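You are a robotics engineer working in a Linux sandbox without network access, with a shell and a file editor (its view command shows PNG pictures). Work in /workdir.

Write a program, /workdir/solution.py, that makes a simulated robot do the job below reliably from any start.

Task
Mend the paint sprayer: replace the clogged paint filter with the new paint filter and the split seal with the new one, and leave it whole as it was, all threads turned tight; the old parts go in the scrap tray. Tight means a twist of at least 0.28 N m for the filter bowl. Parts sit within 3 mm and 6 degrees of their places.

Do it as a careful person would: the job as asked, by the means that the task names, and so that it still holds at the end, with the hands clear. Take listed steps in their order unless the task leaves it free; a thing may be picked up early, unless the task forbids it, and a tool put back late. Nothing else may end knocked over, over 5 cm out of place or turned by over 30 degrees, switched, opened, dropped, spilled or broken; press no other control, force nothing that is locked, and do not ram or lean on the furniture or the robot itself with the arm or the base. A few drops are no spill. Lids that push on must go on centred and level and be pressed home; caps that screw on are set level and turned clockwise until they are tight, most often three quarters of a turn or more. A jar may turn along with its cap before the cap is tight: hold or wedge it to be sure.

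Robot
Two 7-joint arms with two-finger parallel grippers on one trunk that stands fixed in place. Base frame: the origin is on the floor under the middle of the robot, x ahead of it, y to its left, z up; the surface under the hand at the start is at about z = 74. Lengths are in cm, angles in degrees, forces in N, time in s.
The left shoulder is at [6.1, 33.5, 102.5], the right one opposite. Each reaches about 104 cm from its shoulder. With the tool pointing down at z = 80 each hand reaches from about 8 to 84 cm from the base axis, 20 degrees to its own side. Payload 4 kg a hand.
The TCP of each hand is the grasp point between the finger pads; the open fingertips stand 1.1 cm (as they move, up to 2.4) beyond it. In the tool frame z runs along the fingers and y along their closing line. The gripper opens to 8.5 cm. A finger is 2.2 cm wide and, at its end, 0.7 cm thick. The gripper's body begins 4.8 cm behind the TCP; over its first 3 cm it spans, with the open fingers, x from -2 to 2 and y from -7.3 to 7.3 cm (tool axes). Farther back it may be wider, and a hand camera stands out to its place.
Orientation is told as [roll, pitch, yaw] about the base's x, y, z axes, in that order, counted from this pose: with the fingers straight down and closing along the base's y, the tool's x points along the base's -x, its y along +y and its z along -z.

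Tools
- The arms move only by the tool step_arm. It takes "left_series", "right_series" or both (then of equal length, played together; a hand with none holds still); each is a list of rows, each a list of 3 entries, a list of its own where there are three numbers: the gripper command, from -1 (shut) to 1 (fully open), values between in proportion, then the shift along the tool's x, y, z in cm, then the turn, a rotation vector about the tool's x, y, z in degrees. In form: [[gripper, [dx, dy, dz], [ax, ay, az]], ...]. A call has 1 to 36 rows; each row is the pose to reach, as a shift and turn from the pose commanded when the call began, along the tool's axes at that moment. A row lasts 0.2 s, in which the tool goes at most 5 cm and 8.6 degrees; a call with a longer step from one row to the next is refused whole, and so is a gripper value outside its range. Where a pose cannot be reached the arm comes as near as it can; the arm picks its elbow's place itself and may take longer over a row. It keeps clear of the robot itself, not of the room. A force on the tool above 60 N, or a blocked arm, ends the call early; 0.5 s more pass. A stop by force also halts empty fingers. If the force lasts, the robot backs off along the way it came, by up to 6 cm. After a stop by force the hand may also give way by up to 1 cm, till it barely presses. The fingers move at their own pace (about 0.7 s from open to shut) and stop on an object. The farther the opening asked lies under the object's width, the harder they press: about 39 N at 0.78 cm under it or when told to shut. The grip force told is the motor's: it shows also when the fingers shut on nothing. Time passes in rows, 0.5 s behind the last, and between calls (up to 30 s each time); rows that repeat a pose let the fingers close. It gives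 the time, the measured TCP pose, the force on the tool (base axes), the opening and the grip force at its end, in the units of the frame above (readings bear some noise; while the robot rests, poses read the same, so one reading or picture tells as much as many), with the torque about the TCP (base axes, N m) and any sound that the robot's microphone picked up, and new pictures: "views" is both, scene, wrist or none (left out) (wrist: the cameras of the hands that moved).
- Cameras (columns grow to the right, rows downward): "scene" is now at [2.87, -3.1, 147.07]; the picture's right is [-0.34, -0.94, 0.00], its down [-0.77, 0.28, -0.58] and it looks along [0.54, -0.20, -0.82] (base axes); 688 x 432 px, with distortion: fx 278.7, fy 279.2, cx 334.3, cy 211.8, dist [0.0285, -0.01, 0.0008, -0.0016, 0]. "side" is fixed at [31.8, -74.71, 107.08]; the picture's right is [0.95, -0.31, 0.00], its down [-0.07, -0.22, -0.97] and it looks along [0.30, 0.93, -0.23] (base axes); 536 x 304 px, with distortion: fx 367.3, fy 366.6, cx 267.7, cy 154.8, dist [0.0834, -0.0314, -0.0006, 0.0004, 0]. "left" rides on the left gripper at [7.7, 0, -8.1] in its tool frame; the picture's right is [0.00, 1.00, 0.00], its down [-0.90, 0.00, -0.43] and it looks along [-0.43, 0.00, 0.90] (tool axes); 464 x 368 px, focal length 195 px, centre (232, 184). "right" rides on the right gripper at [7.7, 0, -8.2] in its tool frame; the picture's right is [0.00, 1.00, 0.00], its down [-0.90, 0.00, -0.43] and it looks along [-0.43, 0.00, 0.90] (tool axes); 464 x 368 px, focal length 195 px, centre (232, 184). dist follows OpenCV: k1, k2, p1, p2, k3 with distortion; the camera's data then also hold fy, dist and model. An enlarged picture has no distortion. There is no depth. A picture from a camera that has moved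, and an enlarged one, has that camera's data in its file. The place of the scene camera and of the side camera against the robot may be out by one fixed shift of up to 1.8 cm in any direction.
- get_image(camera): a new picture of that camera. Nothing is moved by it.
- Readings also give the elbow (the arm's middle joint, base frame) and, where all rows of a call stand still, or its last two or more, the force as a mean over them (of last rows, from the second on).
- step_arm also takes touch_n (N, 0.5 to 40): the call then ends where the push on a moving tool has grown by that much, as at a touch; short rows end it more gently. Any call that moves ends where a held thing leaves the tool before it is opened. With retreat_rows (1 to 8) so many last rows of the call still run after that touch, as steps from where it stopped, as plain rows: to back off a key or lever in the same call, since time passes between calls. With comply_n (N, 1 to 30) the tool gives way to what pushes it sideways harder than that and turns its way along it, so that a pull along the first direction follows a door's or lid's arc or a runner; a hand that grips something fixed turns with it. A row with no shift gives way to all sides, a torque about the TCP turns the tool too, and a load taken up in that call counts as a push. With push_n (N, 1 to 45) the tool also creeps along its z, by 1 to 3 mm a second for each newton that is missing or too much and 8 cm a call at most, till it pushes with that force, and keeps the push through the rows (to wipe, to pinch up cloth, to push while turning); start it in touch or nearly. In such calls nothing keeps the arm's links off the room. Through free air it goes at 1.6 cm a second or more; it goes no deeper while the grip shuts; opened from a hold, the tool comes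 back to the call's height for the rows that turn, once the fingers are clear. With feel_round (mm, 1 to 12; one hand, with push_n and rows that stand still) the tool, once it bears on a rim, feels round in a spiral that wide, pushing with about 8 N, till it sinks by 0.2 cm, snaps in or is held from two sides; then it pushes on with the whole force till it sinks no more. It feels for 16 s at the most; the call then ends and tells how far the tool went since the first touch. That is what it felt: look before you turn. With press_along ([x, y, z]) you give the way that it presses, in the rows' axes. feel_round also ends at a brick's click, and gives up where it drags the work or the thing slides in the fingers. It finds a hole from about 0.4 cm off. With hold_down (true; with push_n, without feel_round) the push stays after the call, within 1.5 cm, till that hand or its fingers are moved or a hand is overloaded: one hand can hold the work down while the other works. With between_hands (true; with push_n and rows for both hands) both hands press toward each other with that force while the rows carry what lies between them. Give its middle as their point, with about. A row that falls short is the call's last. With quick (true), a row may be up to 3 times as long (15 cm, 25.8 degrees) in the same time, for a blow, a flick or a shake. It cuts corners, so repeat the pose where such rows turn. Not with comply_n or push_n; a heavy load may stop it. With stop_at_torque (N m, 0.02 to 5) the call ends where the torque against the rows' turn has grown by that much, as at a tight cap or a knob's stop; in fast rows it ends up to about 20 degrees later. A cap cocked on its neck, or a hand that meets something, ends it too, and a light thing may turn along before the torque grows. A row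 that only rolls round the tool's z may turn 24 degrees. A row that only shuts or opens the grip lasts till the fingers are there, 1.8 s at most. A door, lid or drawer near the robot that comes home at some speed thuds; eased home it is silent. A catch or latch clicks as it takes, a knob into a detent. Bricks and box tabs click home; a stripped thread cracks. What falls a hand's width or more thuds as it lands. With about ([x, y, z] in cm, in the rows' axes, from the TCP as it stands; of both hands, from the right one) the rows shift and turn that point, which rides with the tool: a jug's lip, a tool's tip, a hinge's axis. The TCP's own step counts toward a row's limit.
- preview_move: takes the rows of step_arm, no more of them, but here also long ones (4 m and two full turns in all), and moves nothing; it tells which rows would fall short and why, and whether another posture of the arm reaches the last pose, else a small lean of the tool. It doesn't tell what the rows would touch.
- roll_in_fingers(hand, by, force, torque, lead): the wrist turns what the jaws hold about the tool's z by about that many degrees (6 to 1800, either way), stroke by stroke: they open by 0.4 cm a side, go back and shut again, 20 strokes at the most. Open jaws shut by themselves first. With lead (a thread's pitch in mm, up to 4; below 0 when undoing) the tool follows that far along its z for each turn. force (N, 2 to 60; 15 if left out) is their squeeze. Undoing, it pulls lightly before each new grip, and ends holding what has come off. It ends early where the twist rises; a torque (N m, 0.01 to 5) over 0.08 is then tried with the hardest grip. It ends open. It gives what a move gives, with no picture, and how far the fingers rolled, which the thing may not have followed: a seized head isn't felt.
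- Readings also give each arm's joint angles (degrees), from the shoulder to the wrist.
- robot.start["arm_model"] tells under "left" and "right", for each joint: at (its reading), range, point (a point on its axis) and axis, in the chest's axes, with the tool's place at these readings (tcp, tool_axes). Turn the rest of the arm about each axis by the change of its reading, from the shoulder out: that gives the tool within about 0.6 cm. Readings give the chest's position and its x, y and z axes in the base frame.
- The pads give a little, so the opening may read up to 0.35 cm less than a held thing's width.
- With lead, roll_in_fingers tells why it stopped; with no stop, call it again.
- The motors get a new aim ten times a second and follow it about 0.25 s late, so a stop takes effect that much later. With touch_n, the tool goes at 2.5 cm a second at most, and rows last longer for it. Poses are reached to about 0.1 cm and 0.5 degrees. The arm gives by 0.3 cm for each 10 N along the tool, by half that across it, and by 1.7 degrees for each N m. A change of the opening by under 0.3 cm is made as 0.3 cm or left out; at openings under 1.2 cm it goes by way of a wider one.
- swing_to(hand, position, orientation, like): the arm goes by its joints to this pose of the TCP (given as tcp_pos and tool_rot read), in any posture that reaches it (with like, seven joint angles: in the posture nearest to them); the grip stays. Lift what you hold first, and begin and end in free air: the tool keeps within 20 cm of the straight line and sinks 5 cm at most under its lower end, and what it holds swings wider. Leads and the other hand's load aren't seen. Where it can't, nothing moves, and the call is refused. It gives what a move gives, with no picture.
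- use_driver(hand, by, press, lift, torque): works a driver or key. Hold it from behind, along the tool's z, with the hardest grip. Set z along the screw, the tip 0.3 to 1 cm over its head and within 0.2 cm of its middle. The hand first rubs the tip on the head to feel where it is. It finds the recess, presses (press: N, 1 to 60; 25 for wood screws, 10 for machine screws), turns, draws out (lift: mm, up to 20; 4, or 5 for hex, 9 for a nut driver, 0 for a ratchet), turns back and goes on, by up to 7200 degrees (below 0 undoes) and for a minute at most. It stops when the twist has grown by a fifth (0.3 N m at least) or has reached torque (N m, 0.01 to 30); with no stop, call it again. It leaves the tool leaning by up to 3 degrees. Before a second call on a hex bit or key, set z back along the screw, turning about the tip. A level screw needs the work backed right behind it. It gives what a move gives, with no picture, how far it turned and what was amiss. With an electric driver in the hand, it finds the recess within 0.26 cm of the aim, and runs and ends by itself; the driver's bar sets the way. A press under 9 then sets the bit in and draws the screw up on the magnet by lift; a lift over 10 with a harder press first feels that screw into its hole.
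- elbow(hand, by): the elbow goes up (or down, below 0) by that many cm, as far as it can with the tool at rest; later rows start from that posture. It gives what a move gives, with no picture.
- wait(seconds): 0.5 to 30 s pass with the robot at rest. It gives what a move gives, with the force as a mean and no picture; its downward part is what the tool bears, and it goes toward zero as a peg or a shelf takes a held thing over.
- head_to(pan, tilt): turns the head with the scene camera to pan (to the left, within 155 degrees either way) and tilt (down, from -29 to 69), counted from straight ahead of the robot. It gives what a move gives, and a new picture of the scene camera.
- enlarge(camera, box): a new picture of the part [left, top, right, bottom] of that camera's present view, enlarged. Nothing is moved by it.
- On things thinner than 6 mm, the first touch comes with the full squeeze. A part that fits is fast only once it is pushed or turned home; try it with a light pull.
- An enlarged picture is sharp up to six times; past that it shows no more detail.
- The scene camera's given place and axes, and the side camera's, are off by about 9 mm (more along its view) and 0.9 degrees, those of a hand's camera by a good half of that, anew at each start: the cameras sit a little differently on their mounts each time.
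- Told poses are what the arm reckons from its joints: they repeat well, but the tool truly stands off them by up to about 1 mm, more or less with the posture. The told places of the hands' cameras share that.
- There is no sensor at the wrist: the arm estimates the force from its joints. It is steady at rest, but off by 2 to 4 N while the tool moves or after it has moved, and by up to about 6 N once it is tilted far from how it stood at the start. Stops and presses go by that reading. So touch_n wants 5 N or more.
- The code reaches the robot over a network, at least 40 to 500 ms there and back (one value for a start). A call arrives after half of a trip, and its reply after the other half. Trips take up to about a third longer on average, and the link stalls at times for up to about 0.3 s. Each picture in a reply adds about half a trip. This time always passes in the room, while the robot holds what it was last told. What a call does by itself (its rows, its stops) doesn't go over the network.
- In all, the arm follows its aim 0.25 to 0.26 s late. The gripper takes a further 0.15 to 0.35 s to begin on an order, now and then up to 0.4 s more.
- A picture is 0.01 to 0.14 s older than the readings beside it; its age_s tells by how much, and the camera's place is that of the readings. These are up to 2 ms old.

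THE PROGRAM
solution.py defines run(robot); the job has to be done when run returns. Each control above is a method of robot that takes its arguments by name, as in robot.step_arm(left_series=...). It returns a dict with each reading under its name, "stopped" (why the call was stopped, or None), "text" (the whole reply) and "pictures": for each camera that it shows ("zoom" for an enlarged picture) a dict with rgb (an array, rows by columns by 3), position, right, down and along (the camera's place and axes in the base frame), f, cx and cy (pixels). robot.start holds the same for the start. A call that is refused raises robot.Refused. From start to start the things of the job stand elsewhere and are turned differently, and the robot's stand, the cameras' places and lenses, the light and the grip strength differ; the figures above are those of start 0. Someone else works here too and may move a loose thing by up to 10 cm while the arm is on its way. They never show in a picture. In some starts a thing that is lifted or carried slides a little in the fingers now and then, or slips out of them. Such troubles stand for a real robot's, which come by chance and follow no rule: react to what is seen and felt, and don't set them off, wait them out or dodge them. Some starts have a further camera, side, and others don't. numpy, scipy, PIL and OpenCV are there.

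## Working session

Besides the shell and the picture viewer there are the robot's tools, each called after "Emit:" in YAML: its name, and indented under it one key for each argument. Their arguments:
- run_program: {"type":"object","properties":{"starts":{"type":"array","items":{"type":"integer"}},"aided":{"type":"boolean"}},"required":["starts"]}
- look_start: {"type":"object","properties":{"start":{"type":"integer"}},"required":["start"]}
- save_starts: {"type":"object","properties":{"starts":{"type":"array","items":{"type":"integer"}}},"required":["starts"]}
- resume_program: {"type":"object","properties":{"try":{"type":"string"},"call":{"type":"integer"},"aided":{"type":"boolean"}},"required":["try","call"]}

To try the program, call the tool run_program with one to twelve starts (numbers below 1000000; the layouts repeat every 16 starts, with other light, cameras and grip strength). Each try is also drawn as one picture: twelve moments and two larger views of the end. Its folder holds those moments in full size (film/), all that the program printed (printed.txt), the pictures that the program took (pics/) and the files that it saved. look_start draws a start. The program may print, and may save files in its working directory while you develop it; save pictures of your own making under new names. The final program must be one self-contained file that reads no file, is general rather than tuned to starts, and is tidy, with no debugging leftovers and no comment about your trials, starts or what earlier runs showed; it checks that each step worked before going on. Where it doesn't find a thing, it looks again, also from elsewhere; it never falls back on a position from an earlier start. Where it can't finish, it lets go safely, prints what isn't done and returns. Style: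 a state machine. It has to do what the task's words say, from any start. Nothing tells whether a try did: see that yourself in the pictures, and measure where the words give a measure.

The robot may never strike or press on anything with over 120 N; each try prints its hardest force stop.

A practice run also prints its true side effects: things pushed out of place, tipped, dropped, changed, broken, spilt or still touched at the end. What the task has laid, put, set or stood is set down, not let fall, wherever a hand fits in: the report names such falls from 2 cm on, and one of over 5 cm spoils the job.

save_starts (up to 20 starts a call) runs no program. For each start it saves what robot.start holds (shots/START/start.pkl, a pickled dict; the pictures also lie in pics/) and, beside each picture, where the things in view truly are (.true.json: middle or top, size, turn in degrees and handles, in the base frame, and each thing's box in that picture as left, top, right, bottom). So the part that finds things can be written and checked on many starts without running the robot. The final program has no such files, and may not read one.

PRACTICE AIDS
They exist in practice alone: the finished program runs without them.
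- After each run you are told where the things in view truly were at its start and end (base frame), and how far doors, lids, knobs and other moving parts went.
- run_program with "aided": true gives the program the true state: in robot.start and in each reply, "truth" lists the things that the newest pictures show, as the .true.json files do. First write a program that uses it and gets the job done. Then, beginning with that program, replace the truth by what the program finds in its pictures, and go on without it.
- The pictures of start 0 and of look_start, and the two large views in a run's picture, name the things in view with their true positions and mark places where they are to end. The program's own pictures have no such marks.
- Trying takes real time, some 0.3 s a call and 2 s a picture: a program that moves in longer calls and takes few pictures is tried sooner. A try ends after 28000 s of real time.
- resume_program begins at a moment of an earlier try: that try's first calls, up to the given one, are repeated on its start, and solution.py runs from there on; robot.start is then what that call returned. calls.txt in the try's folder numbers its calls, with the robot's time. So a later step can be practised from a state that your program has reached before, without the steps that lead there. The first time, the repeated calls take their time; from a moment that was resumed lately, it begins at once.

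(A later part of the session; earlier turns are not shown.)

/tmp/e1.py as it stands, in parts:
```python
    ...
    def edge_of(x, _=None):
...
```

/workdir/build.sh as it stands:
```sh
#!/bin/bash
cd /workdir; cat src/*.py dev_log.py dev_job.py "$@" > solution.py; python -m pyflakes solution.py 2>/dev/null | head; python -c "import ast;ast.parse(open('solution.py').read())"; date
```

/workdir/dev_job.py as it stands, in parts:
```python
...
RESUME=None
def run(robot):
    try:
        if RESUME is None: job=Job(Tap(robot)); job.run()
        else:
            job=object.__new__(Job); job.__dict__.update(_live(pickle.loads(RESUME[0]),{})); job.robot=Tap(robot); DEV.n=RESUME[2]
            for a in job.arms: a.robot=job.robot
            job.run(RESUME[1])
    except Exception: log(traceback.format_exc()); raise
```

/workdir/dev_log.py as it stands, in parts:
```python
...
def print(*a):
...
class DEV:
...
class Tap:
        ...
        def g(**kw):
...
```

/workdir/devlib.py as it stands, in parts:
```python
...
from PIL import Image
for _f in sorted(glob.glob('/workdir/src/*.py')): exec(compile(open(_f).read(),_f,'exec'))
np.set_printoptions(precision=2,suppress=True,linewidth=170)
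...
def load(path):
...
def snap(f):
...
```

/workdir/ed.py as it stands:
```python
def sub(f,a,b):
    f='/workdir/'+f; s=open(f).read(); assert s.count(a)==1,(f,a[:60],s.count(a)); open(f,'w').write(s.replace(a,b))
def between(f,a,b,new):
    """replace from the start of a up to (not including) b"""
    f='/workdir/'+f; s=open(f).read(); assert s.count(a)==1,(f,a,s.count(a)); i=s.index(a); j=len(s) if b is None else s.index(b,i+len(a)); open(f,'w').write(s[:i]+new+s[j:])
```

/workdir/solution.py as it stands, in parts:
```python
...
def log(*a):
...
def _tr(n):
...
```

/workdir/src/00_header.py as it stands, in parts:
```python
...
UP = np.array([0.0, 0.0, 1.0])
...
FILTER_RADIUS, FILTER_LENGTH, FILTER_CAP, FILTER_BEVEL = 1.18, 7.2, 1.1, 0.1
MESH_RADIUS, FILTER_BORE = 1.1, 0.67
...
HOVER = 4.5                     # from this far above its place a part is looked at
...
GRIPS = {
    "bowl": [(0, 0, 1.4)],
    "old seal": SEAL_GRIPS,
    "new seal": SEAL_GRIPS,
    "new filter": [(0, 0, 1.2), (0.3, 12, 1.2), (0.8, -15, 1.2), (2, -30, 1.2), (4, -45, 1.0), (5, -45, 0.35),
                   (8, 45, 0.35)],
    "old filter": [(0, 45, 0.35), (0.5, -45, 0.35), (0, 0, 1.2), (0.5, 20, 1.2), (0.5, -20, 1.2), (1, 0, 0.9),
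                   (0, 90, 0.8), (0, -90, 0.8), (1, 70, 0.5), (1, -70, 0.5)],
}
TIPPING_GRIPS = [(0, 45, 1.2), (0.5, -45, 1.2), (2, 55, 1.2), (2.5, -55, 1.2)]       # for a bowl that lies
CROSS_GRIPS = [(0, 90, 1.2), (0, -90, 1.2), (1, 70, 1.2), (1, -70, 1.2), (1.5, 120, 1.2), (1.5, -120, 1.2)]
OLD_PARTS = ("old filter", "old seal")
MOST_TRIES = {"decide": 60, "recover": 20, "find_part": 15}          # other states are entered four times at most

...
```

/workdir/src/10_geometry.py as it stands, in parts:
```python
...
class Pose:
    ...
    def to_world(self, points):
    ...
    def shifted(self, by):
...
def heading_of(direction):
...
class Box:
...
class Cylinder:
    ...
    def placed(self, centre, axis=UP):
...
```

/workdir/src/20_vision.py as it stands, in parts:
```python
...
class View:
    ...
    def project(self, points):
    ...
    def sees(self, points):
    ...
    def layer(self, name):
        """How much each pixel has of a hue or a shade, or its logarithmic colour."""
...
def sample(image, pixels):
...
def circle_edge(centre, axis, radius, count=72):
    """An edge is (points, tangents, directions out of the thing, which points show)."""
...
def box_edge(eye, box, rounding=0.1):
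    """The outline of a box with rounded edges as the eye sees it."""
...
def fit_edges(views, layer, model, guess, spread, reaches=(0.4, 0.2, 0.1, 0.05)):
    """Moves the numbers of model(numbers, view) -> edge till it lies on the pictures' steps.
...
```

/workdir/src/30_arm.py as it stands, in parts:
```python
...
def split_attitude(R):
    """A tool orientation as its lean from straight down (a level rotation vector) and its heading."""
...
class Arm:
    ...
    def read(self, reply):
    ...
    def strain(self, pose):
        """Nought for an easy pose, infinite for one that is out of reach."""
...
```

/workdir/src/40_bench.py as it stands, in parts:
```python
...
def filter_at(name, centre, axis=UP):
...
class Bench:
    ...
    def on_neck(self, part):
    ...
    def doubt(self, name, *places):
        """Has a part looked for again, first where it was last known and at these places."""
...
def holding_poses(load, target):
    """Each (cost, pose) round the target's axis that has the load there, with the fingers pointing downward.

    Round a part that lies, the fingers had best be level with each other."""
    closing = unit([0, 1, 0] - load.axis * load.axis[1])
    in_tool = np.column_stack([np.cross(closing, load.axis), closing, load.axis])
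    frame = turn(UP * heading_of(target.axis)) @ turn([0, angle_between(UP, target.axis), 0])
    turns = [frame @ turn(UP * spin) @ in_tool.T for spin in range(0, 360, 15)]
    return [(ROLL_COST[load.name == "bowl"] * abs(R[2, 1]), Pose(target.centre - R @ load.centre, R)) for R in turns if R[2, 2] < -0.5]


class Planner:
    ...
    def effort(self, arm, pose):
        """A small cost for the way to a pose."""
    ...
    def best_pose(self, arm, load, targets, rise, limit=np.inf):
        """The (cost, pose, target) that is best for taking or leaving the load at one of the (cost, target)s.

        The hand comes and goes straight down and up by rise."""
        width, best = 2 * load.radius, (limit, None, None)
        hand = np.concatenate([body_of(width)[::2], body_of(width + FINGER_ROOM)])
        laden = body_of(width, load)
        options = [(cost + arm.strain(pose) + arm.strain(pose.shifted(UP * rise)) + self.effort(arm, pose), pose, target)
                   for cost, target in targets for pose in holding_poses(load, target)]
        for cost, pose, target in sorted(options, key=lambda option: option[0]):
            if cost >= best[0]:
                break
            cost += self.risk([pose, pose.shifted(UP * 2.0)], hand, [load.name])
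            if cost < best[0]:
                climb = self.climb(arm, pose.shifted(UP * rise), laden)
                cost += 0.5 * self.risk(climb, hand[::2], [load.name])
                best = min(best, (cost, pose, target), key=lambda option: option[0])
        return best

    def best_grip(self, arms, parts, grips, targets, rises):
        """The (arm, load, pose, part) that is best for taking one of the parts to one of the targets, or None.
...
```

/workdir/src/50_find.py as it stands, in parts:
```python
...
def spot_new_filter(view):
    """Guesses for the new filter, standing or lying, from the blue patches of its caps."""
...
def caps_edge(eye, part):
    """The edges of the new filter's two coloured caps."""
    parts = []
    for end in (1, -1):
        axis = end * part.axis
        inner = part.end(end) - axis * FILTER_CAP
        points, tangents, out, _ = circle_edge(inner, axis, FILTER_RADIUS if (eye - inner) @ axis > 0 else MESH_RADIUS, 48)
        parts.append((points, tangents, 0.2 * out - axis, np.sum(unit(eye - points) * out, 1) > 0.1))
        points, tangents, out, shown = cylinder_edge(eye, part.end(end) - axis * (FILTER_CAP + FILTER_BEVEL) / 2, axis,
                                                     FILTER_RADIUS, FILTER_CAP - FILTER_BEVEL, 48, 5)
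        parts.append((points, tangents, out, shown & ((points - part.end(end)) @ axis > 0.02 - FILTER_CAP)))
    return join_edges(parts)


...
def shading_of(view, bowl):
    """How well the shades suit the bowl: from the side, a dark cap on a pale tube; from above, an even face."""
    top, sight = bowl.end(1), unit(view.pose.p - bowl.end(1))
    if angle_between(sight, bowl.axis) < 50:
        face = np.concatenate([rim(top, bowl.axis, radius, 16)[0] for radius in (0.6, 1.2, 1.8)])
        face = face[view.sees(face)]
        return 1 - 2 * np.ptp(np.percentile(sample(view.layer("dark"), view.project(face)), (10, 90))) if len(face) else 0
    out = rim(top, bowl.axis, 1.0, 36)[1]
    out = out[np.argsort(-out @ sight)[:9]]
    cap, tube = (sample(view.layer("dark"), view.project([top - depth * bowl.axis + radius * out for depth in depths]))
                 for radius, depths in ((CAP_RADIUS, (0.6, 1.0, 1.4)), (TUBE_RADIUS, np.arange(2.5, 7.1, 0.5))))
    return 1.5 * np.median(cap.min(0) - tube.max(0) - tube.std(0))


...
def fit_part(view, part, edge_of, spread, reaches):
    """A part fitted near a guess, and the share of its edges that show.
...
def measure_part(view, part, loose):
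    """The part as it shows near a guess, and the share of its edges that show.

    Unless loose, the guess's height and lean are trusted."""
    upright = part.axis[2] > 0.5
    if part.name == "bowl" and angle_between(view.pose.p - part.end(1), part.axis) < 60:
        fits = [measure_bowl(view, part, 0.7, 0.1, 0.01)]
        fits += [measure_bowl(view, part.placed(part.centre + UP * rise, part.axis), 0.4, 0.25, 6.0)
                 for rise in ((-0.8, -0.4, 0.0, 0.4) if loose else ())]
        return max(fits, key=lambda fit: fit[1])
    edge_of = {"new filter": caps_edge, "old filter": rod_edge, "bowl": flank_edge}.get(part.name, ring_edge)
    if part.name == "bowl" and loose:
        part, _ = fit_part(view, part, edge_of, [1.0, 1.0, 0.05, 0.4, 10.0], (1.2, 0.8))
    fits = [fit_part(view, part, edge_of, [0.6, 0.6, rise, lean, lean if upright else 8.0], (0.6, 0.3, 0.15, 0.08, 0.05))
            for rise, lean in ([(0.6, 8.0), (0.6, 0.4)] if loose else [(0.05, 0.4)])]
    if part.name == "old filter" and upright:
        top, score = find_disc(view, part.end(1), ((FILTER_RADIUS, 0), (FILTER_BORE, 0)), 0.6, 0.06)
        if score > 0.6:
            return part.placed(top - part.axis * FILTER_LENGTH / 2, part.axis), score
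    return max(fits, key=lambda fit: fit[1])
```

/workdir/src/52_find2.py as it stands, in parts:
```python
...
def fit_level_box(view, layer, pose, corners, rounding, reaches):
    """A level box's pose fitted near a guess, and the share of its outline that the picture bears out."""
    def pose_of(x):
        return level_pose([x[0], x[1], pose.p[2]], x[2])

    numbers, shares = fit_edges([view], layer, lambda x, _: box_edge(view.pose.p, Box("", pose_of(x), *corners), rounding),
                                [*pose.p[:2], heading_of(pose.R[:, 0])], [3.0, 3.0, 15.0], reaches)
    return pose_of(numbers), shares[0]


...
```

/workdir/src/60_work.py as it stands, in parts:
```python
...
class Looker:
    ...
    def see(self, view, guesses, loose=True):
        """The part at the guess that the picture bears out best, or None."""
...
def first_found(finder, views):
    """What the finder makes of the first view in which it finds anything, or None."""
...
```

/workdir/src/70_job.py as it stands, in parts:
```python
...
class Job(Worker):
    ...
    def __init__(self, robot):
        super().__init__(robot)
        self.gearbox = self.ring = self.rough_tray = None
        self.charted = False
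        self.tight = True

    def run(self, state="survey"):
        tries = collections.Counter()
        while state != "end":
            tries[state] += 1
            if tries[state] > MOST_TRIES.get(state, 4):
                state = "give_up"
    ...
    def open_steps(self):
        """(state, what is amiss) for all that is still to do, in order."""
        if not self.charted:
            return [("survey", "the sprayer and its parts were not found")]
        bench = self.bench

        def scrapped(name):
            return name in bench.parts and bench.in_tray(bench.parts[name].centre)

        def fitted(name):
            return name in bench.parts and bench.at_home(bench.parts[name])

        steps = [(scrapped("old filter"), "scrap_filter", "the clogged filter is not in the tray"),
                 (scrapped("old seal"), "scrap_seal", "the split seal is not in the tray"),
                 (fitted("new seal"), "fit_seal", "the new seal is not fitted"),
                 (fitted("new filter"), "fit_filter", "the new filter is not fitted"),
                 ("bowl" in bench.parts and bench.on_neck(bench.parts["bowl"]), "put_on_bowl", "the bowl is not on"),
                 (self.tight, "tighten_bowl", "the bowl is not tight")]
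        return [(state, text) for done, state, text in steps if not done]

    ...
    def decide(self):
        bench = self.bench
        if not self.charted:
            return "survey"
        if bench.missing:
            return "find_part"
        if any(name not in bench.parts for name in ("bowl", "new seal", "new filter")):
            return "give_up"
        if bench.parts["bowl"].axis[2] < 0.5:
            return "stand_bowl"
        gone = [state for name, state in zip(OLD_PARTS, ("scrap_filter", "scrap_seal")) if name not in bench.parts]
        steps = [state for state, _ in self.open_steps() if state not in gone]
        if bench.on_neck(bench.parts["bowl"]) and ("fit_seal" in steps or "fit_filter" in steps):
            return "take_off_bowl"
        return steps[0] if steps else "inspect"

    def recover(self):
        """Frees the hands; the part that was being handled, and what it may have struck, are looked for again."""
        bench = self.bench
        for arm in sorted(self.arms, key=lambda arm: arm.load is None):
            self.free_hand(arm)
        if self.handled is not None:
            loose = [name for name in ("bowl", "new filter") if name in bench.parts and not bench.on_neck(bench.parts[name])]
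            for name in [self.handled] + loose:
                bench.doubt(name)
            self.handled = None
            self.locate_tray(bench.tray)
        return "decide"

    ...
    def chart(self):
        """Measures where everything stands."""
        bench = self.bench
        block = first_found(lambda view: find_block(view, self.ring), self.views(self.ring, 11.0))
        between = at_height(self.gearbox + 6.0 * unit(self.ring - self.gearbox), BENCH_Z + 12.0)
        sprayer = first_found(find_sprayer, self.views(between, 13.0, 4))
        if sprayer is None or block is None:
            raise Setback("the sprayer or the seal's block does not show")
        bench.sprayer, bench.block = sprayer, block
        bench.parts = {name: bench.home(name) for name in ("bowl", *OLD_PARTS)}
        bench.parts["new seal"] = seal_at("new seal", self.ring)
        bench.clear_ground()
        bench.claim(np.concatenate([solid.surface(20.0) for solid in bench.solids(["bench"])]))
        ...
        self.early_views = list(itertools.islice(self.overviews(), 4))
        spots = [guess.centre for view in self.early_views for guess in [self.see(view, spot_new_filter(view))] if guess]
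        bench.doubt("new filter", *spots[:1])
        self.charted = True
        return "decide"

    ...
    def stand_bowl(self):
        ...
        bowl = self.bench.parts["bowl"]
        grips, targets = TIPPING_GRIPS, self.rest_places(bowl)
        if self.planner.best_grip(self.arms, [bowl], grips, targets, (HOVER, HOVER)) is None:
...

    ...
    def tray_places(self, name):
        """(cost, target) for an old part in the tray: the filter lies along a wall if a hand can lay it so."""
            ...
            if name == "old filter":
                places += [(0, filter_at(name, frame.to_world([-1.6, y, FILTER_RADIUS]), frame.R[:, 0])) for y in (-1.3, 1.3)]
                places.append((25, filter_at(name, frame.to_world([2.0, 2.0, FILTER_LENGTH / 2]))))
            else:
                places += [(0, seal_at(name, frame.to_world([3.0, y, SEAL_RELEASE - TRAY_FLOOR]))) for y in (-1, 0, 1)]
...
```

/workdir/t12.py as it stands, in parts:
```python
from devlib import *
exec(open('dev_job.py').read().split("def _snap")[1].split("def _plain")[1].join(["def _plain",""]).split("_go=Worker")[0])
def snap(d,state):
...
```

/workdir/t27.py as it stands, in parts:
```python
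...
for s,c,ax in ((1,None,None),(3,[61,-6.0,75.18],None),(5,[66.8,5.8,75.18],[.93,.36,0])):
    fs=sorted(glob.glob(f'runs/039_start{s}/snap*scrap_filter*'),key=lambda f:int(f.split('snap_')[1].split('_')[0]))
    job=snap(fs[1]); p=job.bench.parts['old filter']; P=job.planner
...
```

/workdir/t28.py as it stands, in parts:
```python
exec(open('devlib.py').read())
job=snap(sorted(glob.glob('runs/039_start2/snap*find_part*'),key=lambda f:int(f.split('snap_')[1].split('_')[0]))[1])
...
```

```bash
cd /workdir && python - <<'E'
from ed import *
sub('src/40_bench.py','(ROLL_COST[load.name == "bowl"] * abs(R[2, 1]), Pose','(12 * abs(R[2, 1]), Pose')
sub('src/40_bench.py','''        options = [(cost + arm.strain(pose) + arm.strain(pose.shifted(UP * rise)) + self.effort(arm, pose), pose, target)
                   for cost, target in targets for pose in holding_poses(load, target)]''','''        options = [(cost + roll + arm.strain(pose) + arm.strain(pose.shifted(UP * rise)) + self.effort(arm, pose),
                    pose, target) for cost, target in targets for roll, pose in holding_poses(load, target)]''')
between('src/00_header.py','    "new filter": [(0, 0, 1.2)','TIPPING_GRIPS','''    "new filter": [(0, 0, 1.2), (0.3, 12, 1.2), (0.8, -15, 1.2), (2, -30, 1.2), (4, -45, 1.0), (5, -45, 0.35),
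                   (8, 45, 0.35)],
    "old filter": [(0, 45, 0.35), (0.5, -45, 0.35), (0, 0, 1.2), (0.5, 20, 1.2), (0.5, -20, 1.2), (1, 0, 0.9),
                   (0, 90, 0.8), (0, -90, 0.8), (1, 70, 0.5), (1, -70, 0.5), (3, 90, 0.25), (3, -90, 0.25)],
}
''')
sub('src/00_header.py','MOST_TRIES = {"decide": 60, "recover": 20, "find_part": 15}          # other states are entered four times at most','''STEP_TRIES = 5                  # a state is entered this often at most, but for these:
MORE_TRIES = {"decide": 100, "recover": 20, "find_part": 50}''')
sub('src/70_job.py','''        self.tight = True

    def run(self, state="survey"):
        tries = collections.Counter()
        while state != "end":
            tries[state] += 1
            if tries[state] > MOST_TRIES.get(state, 4):''','''        self.tight = True
        self.tries = collections.Counter()

    def run(self, state="survey"):
        while state != "end":
            self.tries[state] += 1
            if self.tries[state] > MORE_TRIES.get(state, STEP_TRIES):''')
sub('src/70_job.py','''        gone = [state for name, state in zip(OLD_PARTS, ("scrap_filter", "scrap_seal")) if name not in bench.parts]
        steps = [state for state, _ in self.open_steps() if state not in gone]''','''        hopeless = [state for name, state in zip(OLD_PARTS, ("scrap_filter", "scrap_seal")) if name not in bench.parts
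                    or self.tries[state] >= STEP_TRIES and not bench.on_neck(bench.parts[name])]
        steps = [state for state, _ in self.open_steps() if state not in hopeless]''')
sub('dev_job.py','job.robot=Tap(robot); DEV.n=RESUME[2]','job.robot=Tap(robot); DEV.n=RESUME[2]; job.tries=collections.Counter()')
E
cat > t29.py <<'E'
import sys
src=sys.argv[1]
exec(open('devlib.py').read().replace('/workdir/src/',f'/workdir/{src}/'))
def F(g): return None if g is None else (g[0].side,np.round(g[1].axis,2).tolist(),round(float(g[1].centre[2]),2),np.round(split_attitude(g[2].R)[0]).tolist(),round(split_attitude(g[2].R)[1]))
for f in sorted(glob.glob('runs/031_start*/snap*scrap_filter*')):
    job=snap(f); p=job.bench.parts['old filter']; P=job.planner; t0=time.time()
    T=job.tray_places('old filter'); g=P.best_grip(job.arms,[p],GRIPS['old filter'],T,(HOVER,HOVER))
    c,pose,t=P.best_pose(g[0],g[1],T,HOVER)
    print(f[5:18],F(g),round(c,1),t.centre,round(pose.R[2,1],2),round(time.time()-t0))
for s,c,ax in ((1,None,None),(3,[61,-6.0,75.18],None),(5,[66.8,5.8,75.18],[.93,.36,0])):
    fs=sorted(glob.glob(f'runs/039_start{s}/snap*scrap_filter*'),key=lambda f:int(f.split('snap_')[1].split('_')[0]))
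    job=snap(fs[1]); p=job.bench.parts['old filter']; P=job.planner; t0=time.time()
    if c: p=job.bench.parts['old filter']=p.placed(c,p.axis if ax is None else ax)
    print(s,F(P.best_grip(job.arms,[p,p.placed(p.centre,-p.axis)],GRIPS['old filter'],job.tray_places('old filter'),(HOVER,HOVER))),round(time.time()-t0))
E
(python t29.py src_bak_039 > /tmp/a.txt &  python t29.py src > /tmp/b.txt; wait); cat /tmp/b.txt; echo; diff /tmp/a.txt /tmp/b.txt | grep '^<'
```

```text
031_start136/ ('right', [0.71, 0.0, -0.71], 3.72, [45.0, -0.0, 0.0], -90) 15.5 [ 55.79 -10.59  75.58] 0.0 1
031_start137/ ('left', [0.71, 0.0, -0.71], 3.72, [-43.0, 12.0, 0.0], 75) 13.4 [ 51.63 -17.93  75.58] 0.0 1
031_start138/ ('left', [0.71, 0.0, -0.71], 3.72, [22.0, -39.0, 0.0], -150) 13.1 [ 52.69 -18.69  75.58] 0.0 1
031_start139/ ('right', [0.71, 0.0, -0.71], 3.72, [43.0, 12.0, 0.0], -75) 13.7 [56.2  -1.82 75.58] 0.0 1
031_start140/ ('right', [0.71, 0.0, -0.71], 3.72, [43.0, 12.0, 0.0], -75) 13.1 [ 51.11 -22.25  75.58] 0.0 1
031_start142/ ('right', [0.71, 0.0, -0.71], 3.72, [45.0, -0.0, 0.0], -90) 15.4 [56.13 -7.72 75.58] 0.0 1
031_start143/ ('left', [0.71, 0.0, -0.71], 3.72, [22.0, -39.0, 0.0], -150) 13.0 [ 55.57 -19.86  75.58] 0.0 1
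031_start144/ ('left', [0.71, 0.0, -0.71], 3.72, [22.0, -39.0, 0.0], -150) 13.1 [ 51.89 -19.22  75.58] 0.0 1
031_start145/ ('right', [0.71, 0.0, -0.71], 3.72, [43.0, 12.0, 0.0], -75) 13.2 [50.31 -8.74 75.58] 0.0 1
031_start146/ ('right', [-0.71, 0.0, -0.71], 3.72, [0.0, -45.0, 0.0], 0) 13.5 [69.67 12.99 75.58] 0.0 1
1 ('right', [-1.0, 0.0, -0.0], 2.19, [15.0, -1.0, 0.0], 177) 0
3 ('right', [1.0, 0.0, -0.0], 2.19, [-0.0, -0.0, 0.0], 172) 0
5 None 0

< 1 None 0
< 3 None 0
```

```bash
cd /workdir && ls runs/039_start2 | grep snap | sort -t_ -k2 -n | tr '\n' ' '; echo "Job.scrap_seal=lambda self:'end'" > /tmp/stop2.py; ./mres.sh "039_start1:116 039_start3:113 039_start2:100" /tmp/stop2.py
```

```text
snap_6_calibrate.pkl snap_32_chart.pkl snap_47_find_part.pkl snap_51_take_off_bowl.pkl snap_80_scrap_filter.pkl snap_94_recover.pkl snap_100_find_part.pkl snap_132_find_part.pkl snap_136_find_part.pkl snap_140_scrap_seal.pkl snap_156_recover.pkl snap_162_find_part.pkl snap_166_find_part.pkl snap_170_find_part.pkl snap_174_recover.pkl snap_174_scrap_seal.pkl snap_179_find_part.pkl snap_183_find_part.pkl snap_187_find_part.pkl snap_191_recover.pkl snap_191_scrap_seal.pkl snap_196_find_part.pkl snap_200_find_part.pkl snap_204_find_part.pkl snap_208_recover.pkl snap_208_scrap_seal.pkl snap_213_find_part.pkl snap_219_find_part.pkl snap_223_give_up.pkl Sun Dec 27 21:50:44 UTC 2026# runs/039_start1/snap_116_recover.pkl recover 375.2
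# runs/039_start3/snap_113_recover.pkl recover 350.9
# runs/039_start2/snap_100_find_part.pkl find_part 321.5
```

Emit:
resume_program:
  try: "039_start1"
  call: 116
  aided: true

```text
start 1: the program ran to its end; ended at 469 s after 42 calls; force stops 0; side effects: none; picture: runs/041_start1/film.png
truly, at the start (base frame, cm): new seal middle [66.5, -7.5, 76.6], turned 180.0 degrees; new paint filter middle [65.7, 1.5, 77.6], turned -12.0 degrees; filter bowl middle [59.0, 5.0, 84.6], turned -90.0 degrees; scrap tray top [51.6, -6.8, 74.4], turned -175.0 degrees; scrap tray middle [51.6, -6.8, 75.5], turned -175.0 degrees; countertop sample middle [55.0, 39.5, 74.9], turned 3.0 degrees
truly, at the end (base frame, cm): new seal middle [66.5, -7.5, 76.6], turned 180.0 degrees; new paint filter middle [65.8, 2.3, 77.6], turned -10.0 degrees; filter bowl middle [49.1, 26.5, 79.4], turned 44.0 degrees; clogged paint filter middle [53.2, -5.8, 75.6], turned 95.0 degrees; split seal middle [59.0, 5.0, 81.0], turned -90.0 degrees; scrap tray top [51.6, -6.8, 74.4], turned -175.0 degrees; scrap tray middle [51.6, -6.8, 75.5], turned -175.0 degrees; countertop sample middle [55.0, 39.5, 74.9], turned 3.0 degrees; brown mailer right front ear middle [49.8, 57.7, 74.1], turned to -0.0 degrees (shut 90.0, open 0.0); brown mailer right inner wall middle [59.0, 49.8, 74.1], turned to 0.0 degrees (shut 90.0, open 0.0); brown mailer right wall top middle [59.0, 53.3, 74.1], turned to 0.0 degrees (shut 90.0, open 0.0); brown mailer right outer wall middle [59.0, 56.9, 74.1], turned to 0.0 degrees (shut 90.0, open 0.0); brown mailer front wall middle [49.7, 70.0, 74.1], turned to 0.0 degrees (shut 90.0, open 0.0)
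truly, parts that move: compound mixer paddle turns from 0 (shut) to 360 (open) degrees: -0 at the start, -0 to -0 on the way, -0 at the end; brown mailer right front ear turns from 90 (shut) to 0 (open) degrees: -0 at the start, -0 to -0 on the way, -0 at the end; brown mailer right inner wall turns from 90 (shut) to 0 (open) degrees: 0 at the start, 0 to 0 on the way, 0 at the end; brown mailer right wall top turns from 90 (shut) to 0 (open) degrees: 0 at the start, 0 to 0 on the way, 0 at the end; brown mailer right outer wall turns from 90 (shut) to 0 (open) degrees: 0 at the start, 0 to 0 on the way, 0 at the end; brown mailer front wall turns from 90 (shut) to 0 (open) degrees: 0 at the start, 0 to 0 on the way, 0 at the end; brown mailer right back ear turns from 90 (shut) to 0 (open) degrees: 0 at the start, 0 to 0 on the way, 0 at the end; brown mailer right lid wing turns from 90 (shut) to 0 (open) degrees: 0 at the start, 0 to 0 on the way, 0 at the end
Not done: the split seal is not in the tray; the new seal is not fitted; the new filter is not fitted; the bowl is not on; the bowl is not tight.
```

Emit:
resume_program:
  try: "039_start3"
  call: 113
  aided: true

```text
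start 3: the program ran to its end; ended at 424 s after 38 calls; force stops 0; side effects: none; picture: runs/042_start3/film.png
truly, at the start (base frame, cm): new seal middle [66.5, -12.5, 76.6], turned 180.0 degrees; new paint filter middle [75.6, -0.6, 77.6], turned 28.0 degrees; filter bowl middle [59.0, 0.0, 84.6], turned -90.0 degrees; scrap tray top [61.3, -25.3, 74.4], turned -122.0 degrees; scrap tray middle [61.3, -25.3, 75.5], turned -122.0 degrees; countertop sample middle [55.0, 34.5, 74.9], turned 3.0 degrees
truly, at the end (base frame, cm): new seal middle [66.5, -12.5, 76.6], turned 180.0 degrees; new paint filter middle [75.6, -0.6, 77.6], turned 28.0 degrees; filter bowl middle [68.2, 1.1, 79.4], turned -86.0 degrees; clogged paint filter middle [60.5, -23.4, 75.6], turned 58.0 degrees; split seal middle [59.0, 0.1, 81.0], turned -90.0 degrees; scrap tray top [61.3, -25.3, 74.4], turned -122.0 degrees; scrap tray middle [61.3, -25.3, 75.5], turned -122.0 degrees; brown mailer right front ear middle [49.8, 52.7, 74.1], turned to -0.0 degrees (shut 90.0, open 0.0); countertop sample middle [55.0, 34.5, 74.9], turned 3.0 degrees; brown mailer right inner wall middle [59.0, 44.8, 74.1], turned to 0.0 degrees (shut 90.0, open 0.0); brown mailer right wall top middle [59.0, 48.3, 74.1], turned to 0.0 degrees (shut 90.0, open 0.0); brown mailer right outer wall middle [59.0, 51.9, 74.1], turned to 0.0 degrees (shut 90.0, open 0.0); tub of joint compound middle [52.0, -62.0, 93.5], turned -76.0 degrees; brown mailer front wall middle [49.7, 65.0, 74.1], turned to 0.0 degrees (shut 90.0, open 0.0); leaflet middle [94.9, -6.5, 87.3], turned -72.0 degrees; brown mailer middle [59.0, 65.0, 74.1], turned -90.0 degrees
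truly, parts that move: brown mailer right front ear turns from 90 (shut) to 0 (open) degrees: -0 at the start, -0 to -0 on the way, -0 at the end; brown mailer right inner wall turns from 90 (shut) to 0 (open) degrees: 0 at the start, 0 to 0 on the way, 0 at the end; brown mailer right wall top turns from 90 (shut) to 0 (open) degrees: 0 at the start, 0 to 0 on the way, 0 at the end; brown mailer right outer wall turns from 90 (shut) to 0 (open) degrees: 0 at the start, 0 to 0 on the way, 0 at the end; brown mailer front wall turns from 90 (shut) to 0 (open) degrees: 0 at the start, 0 to 0 on the way, 0 at the end
Not done: the split seal is not in the tray; the new seal is not fitted; the new filter is not fitted; the bowl is not on; the bowl is not tight.
```

Emit:
resume_program:
  try: "039_start2"
  call: 100
  aided: true

```text
start 2: the program ran to its end; ended at 404 s after 39 calls; force stops 0; side effects: sprayer old filter was dropped, not set down; picture: runs/043_start2/film.png
truly, at the start (base frame, cm): new seal middle [66.5, -2.5, 76.6], turned 180.0 degrees; new paint filter middle [75.7, -11.0, 77.6], turned -57.0 degrees; filter bowl middle [59.0, 10.0, 84.6], turned -90.0 degrees; scrap tray top [71.1, 11.4, 74.4], turned 90.0 degrees
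truly, at the end (base frame, cm): new seal middle [66.5, -2.5, 76.6], turned 180.0 degrees; new paint filter middle [75.7, -11.0, 77.6], turned -57.0 degrees; filter bowl middle [68.2, 35.1, 79.4], turned -47.0 degrees; clogged paint filter middle [69.4, 12.8, 75.6], turned -179.0 degrees; split seal middle [59.0, 10.0, 81.0], turned -90.0 degrees; scrap tray top [71.1, 11.3, 74.4], turned 90.0 degrees; tub of joint compound middle [52.0, -52.0, 93.5], turned -76.0 degrees; scrap tray middle [71.1, 11.3, 75.5], turned 90.0 degrees; leaflet middle [98.1, 6.2, 87.3], turned -85.0 degrees; cup of water middle [51.0, -72.0, 93.5], turned -86.0 degrees; door sample middle [70.0, 44.5, 74.9], turned -4.0 degrees; compound mixer paddle middle [75.7, -57.0, 126.9], turned to -0.0 degrees (shut 0.0, open 360.0); countertop sample middle [55.0, 44.5, 74.9], turned 3.0 degrees
truly, parts that move: compound mixer paddle turns from 0 (shut) to 360 (open) degrees: -0 at the start, -0 to -0 on the way, -0 at the end; brown mailer right front ear turns from 90 (shut) to 0 (open) degrees: -0 at the start, -0 to -0 on the way, -0 at the end; brown mailer right inner wall turns from 90 (shut) to 0 (open) degrees: 0 at the start, 0 to 0 on the way, 0 at the end; brown mailer right wall top turns from 90 (shut) to 0 (open) degrees: 0 at the start, 0 to 0 on the way, 0 at the end; brown mailer right outer wall turns from 90 (shut) to 0 (open) degrees: 0 at the start, 0 to 0 on the way, 0 at the end; brown mailer right back ear turns from 90 (shut) to 0 (open) degrees: 0 at the start, 0 to 0 on the way, 0 at the end; brown mailer right lid wing turns from 90 (shut) to 0 (open) degrees: 0 at the start, 0 to 0 on the way, 0 at the end
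Not done: the split seal is not in the tray; the new seal is not fitted; the new filter is not fitted; the bowl is not on; the bowl is not tight.
```

```bash
cd /workdir && cat > final.py <<'E'
import glob,re,ast,collections
s='\n\n'.join(open(f).read().strip('\n')+'\n' for f in sorted(glob.glob('/workdir/src/*.py')))
s=''.join(l for l in s.splitlines(True) if not re.match(r'\s*(if [^:]*: )?log\(',l))
a='''    def run(self, state="survey"):
        while'''
assert a in s
s=s.replace(a,'''    def run(self):
        state = "survey"
        while''')
assert 'log(' not in s.replace('np.log(','') and '_snap' not in s and '_tr(' not in s and 'truth' not in s
t=ast.parse(s)
words=collections.Counter(re.findall(r'\w+',s))
for n in ast.walk(t):
    names=[]
    if isinstance(n,(ast.FunctionDef,ast.ClassDef)): names=[n.name]+([x.arg for x in n.args.args] if isinstance(n,ast.FunctionDef) else [])
    if isinstance(n,ast.Name) and isinstance(n.ctx,ast.Store): names=[n.id]
    if isinstance(n,ast.Attribute) and isinstance(n.ctx,ast.Store): names=[n.attr]
    for k in names:
        if words[k]<2: print('unused',k)
    if isinstance(n,ast.FunctionDef):
        loads={x.id for x in ast.walk(n) if isinstance(x,ast.Name) and isinstance(x.ctx,ast.Load)}
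        for x in ast.walk(n):
            k=x.id if isinstance(x,ast.Name) and isinstance(x.ctx,ast.Store) else x.arg if isinstance(x,ast.arg) else None
            if k and k not in loads and k not in('_','self'): print('unused local',n.name,k)
for i,l in enumerate(s.splitlines(),1):
    if len(l)>120: print('long',i,len(l),l.strip()[:70])
open('/workdir/solution.py','w').write(s); print(len(s.splitlines()),'lines')
E
python final.py
```

```text
long 1157 123 points, tangents, out, _ = circle_edge(inner, axis, FILTER_RADIUS if (
long 1231 122 return 1 - 2 * np.ptp(np.percentile(sample(view.layer("dark"), view.pr
long 1276 121 fits = [fit_part(view, part, edge_of, [0.6, 0.6, rise, lean, lean if u
long 1329 123 numbers, shares = fit_edges([view], layer, lambda x, _: box_edge(view.
long 1869 125 loose = [name for name in ("bowl", "new filter") if name in bench.part
long 1947 121 spots = [guess.centre for view in self.early_views for guess in [self.
long 2020 126 places += [(0, filter_at(name, frame.to_world([-1.6, y, FILTER_RADIUS]
2082 lines
```

```bash
cd /workdir && python - <<'E'
from ed import *
sub('src/50_find.py','''        points, tangents, out, _ = circle_edge(inner, axis, FILTER_RADIUS if (eye - inner) @ axis > 0 else MESH_RADIUS, 48)
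''','''        radius = FILTER_RADIUS if (eye - inner) @ axis > 0 else MESH_RADIUS
        points, tangents, out, _ = circle_edge(inner, axis, radius, 48)
''')
sub('src/50_find.py','''        face = face[view.sees(face)]
        return 1 - 2 * np.ptp(np.percentile(sample(view.layer("dark"), view.project(face)), (10, 90))) if len(face) else 0
''','''        pixels = view.project(face[view.sees(face)])
        return 1 - 2 * np.ptp(np.percentile(sample(view.layer("dark"), pixels), (10, 90))) if len(pixels) else 0
''')
sub('src/50_find.py','''    fits = [fit_part(view, part, edge_of, [0.6, 0.6, rise, lean, lean if upright else 8.0], (0.6, 0.3, 0.15, 0.08, 0.05))
''','''    reaches = (0.6, 0.3, 0.15, 0.08, 0.05)
    fits = [fit_part(view, part, edge_of, [0.6, 0.6, rise, lean, lean if upright else 8.0], reaches)
''')
sub('src/52_find2.py','''    numbers, shares = fit_edges([view], layer, lambda x, _: box_edge(view.pose.p, Box("", pose_of(x), *corners), rounding),
                                [*pose.p[:2], heading_of(pose.R[:, 0])], [3.0, 3.0, 15.0], reaches)
''','''    def edge_of(x, _):
        return box_edge(view.pose.p, Box("", pose_of(x), *corners), rounding)

    guess = [*pose.p[:2], heading_of(pose.R[:, 0])]
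    numbers, shares = fit_edges([view], layer, edge_of, guess, [3.0, 3.0, 15.0], reaches)
''')
sub('src/70_job.py','''            loose = [name for name in ("bowl", "new filter") if name in bench.parts and not bench.on_neck(bench.parts[name])]
''','''            loose = [name for name in ("bowl", "new filter")
                     if name in bench.parts and not bench.on_neck(bench.parts[name])]
''')
sub('src/70_job.py','''        spots = [guess.centre for view in self.early_views for guess in [self.see(view, spot_new_filter(view))] if guess]
        bench.doubt("new filter", *spots[:1])
''','''        spot = first_found(lambda view: self.see(view, spot_new_filter(view)), self.early_views)
        bench.doubt("new filter", *([] if spot is None else [spot.centre]))
''')
sub('src/70_job.py','''                places += [(0, filter_at(name, frame.to_world([-1.6, y, FILTER_RADIUS]), frame.R[:, 0])) for y in (-1.3, 1.3)]
''','''                places += [(0, filter_at(name, frame.to_world([-1.6, y, FILTER_RADIUS]), frame.R[:, 0]))
                           for y in (-1.3, 1.3)]
''')
E
python final.py
```

```text
2089 lines
```

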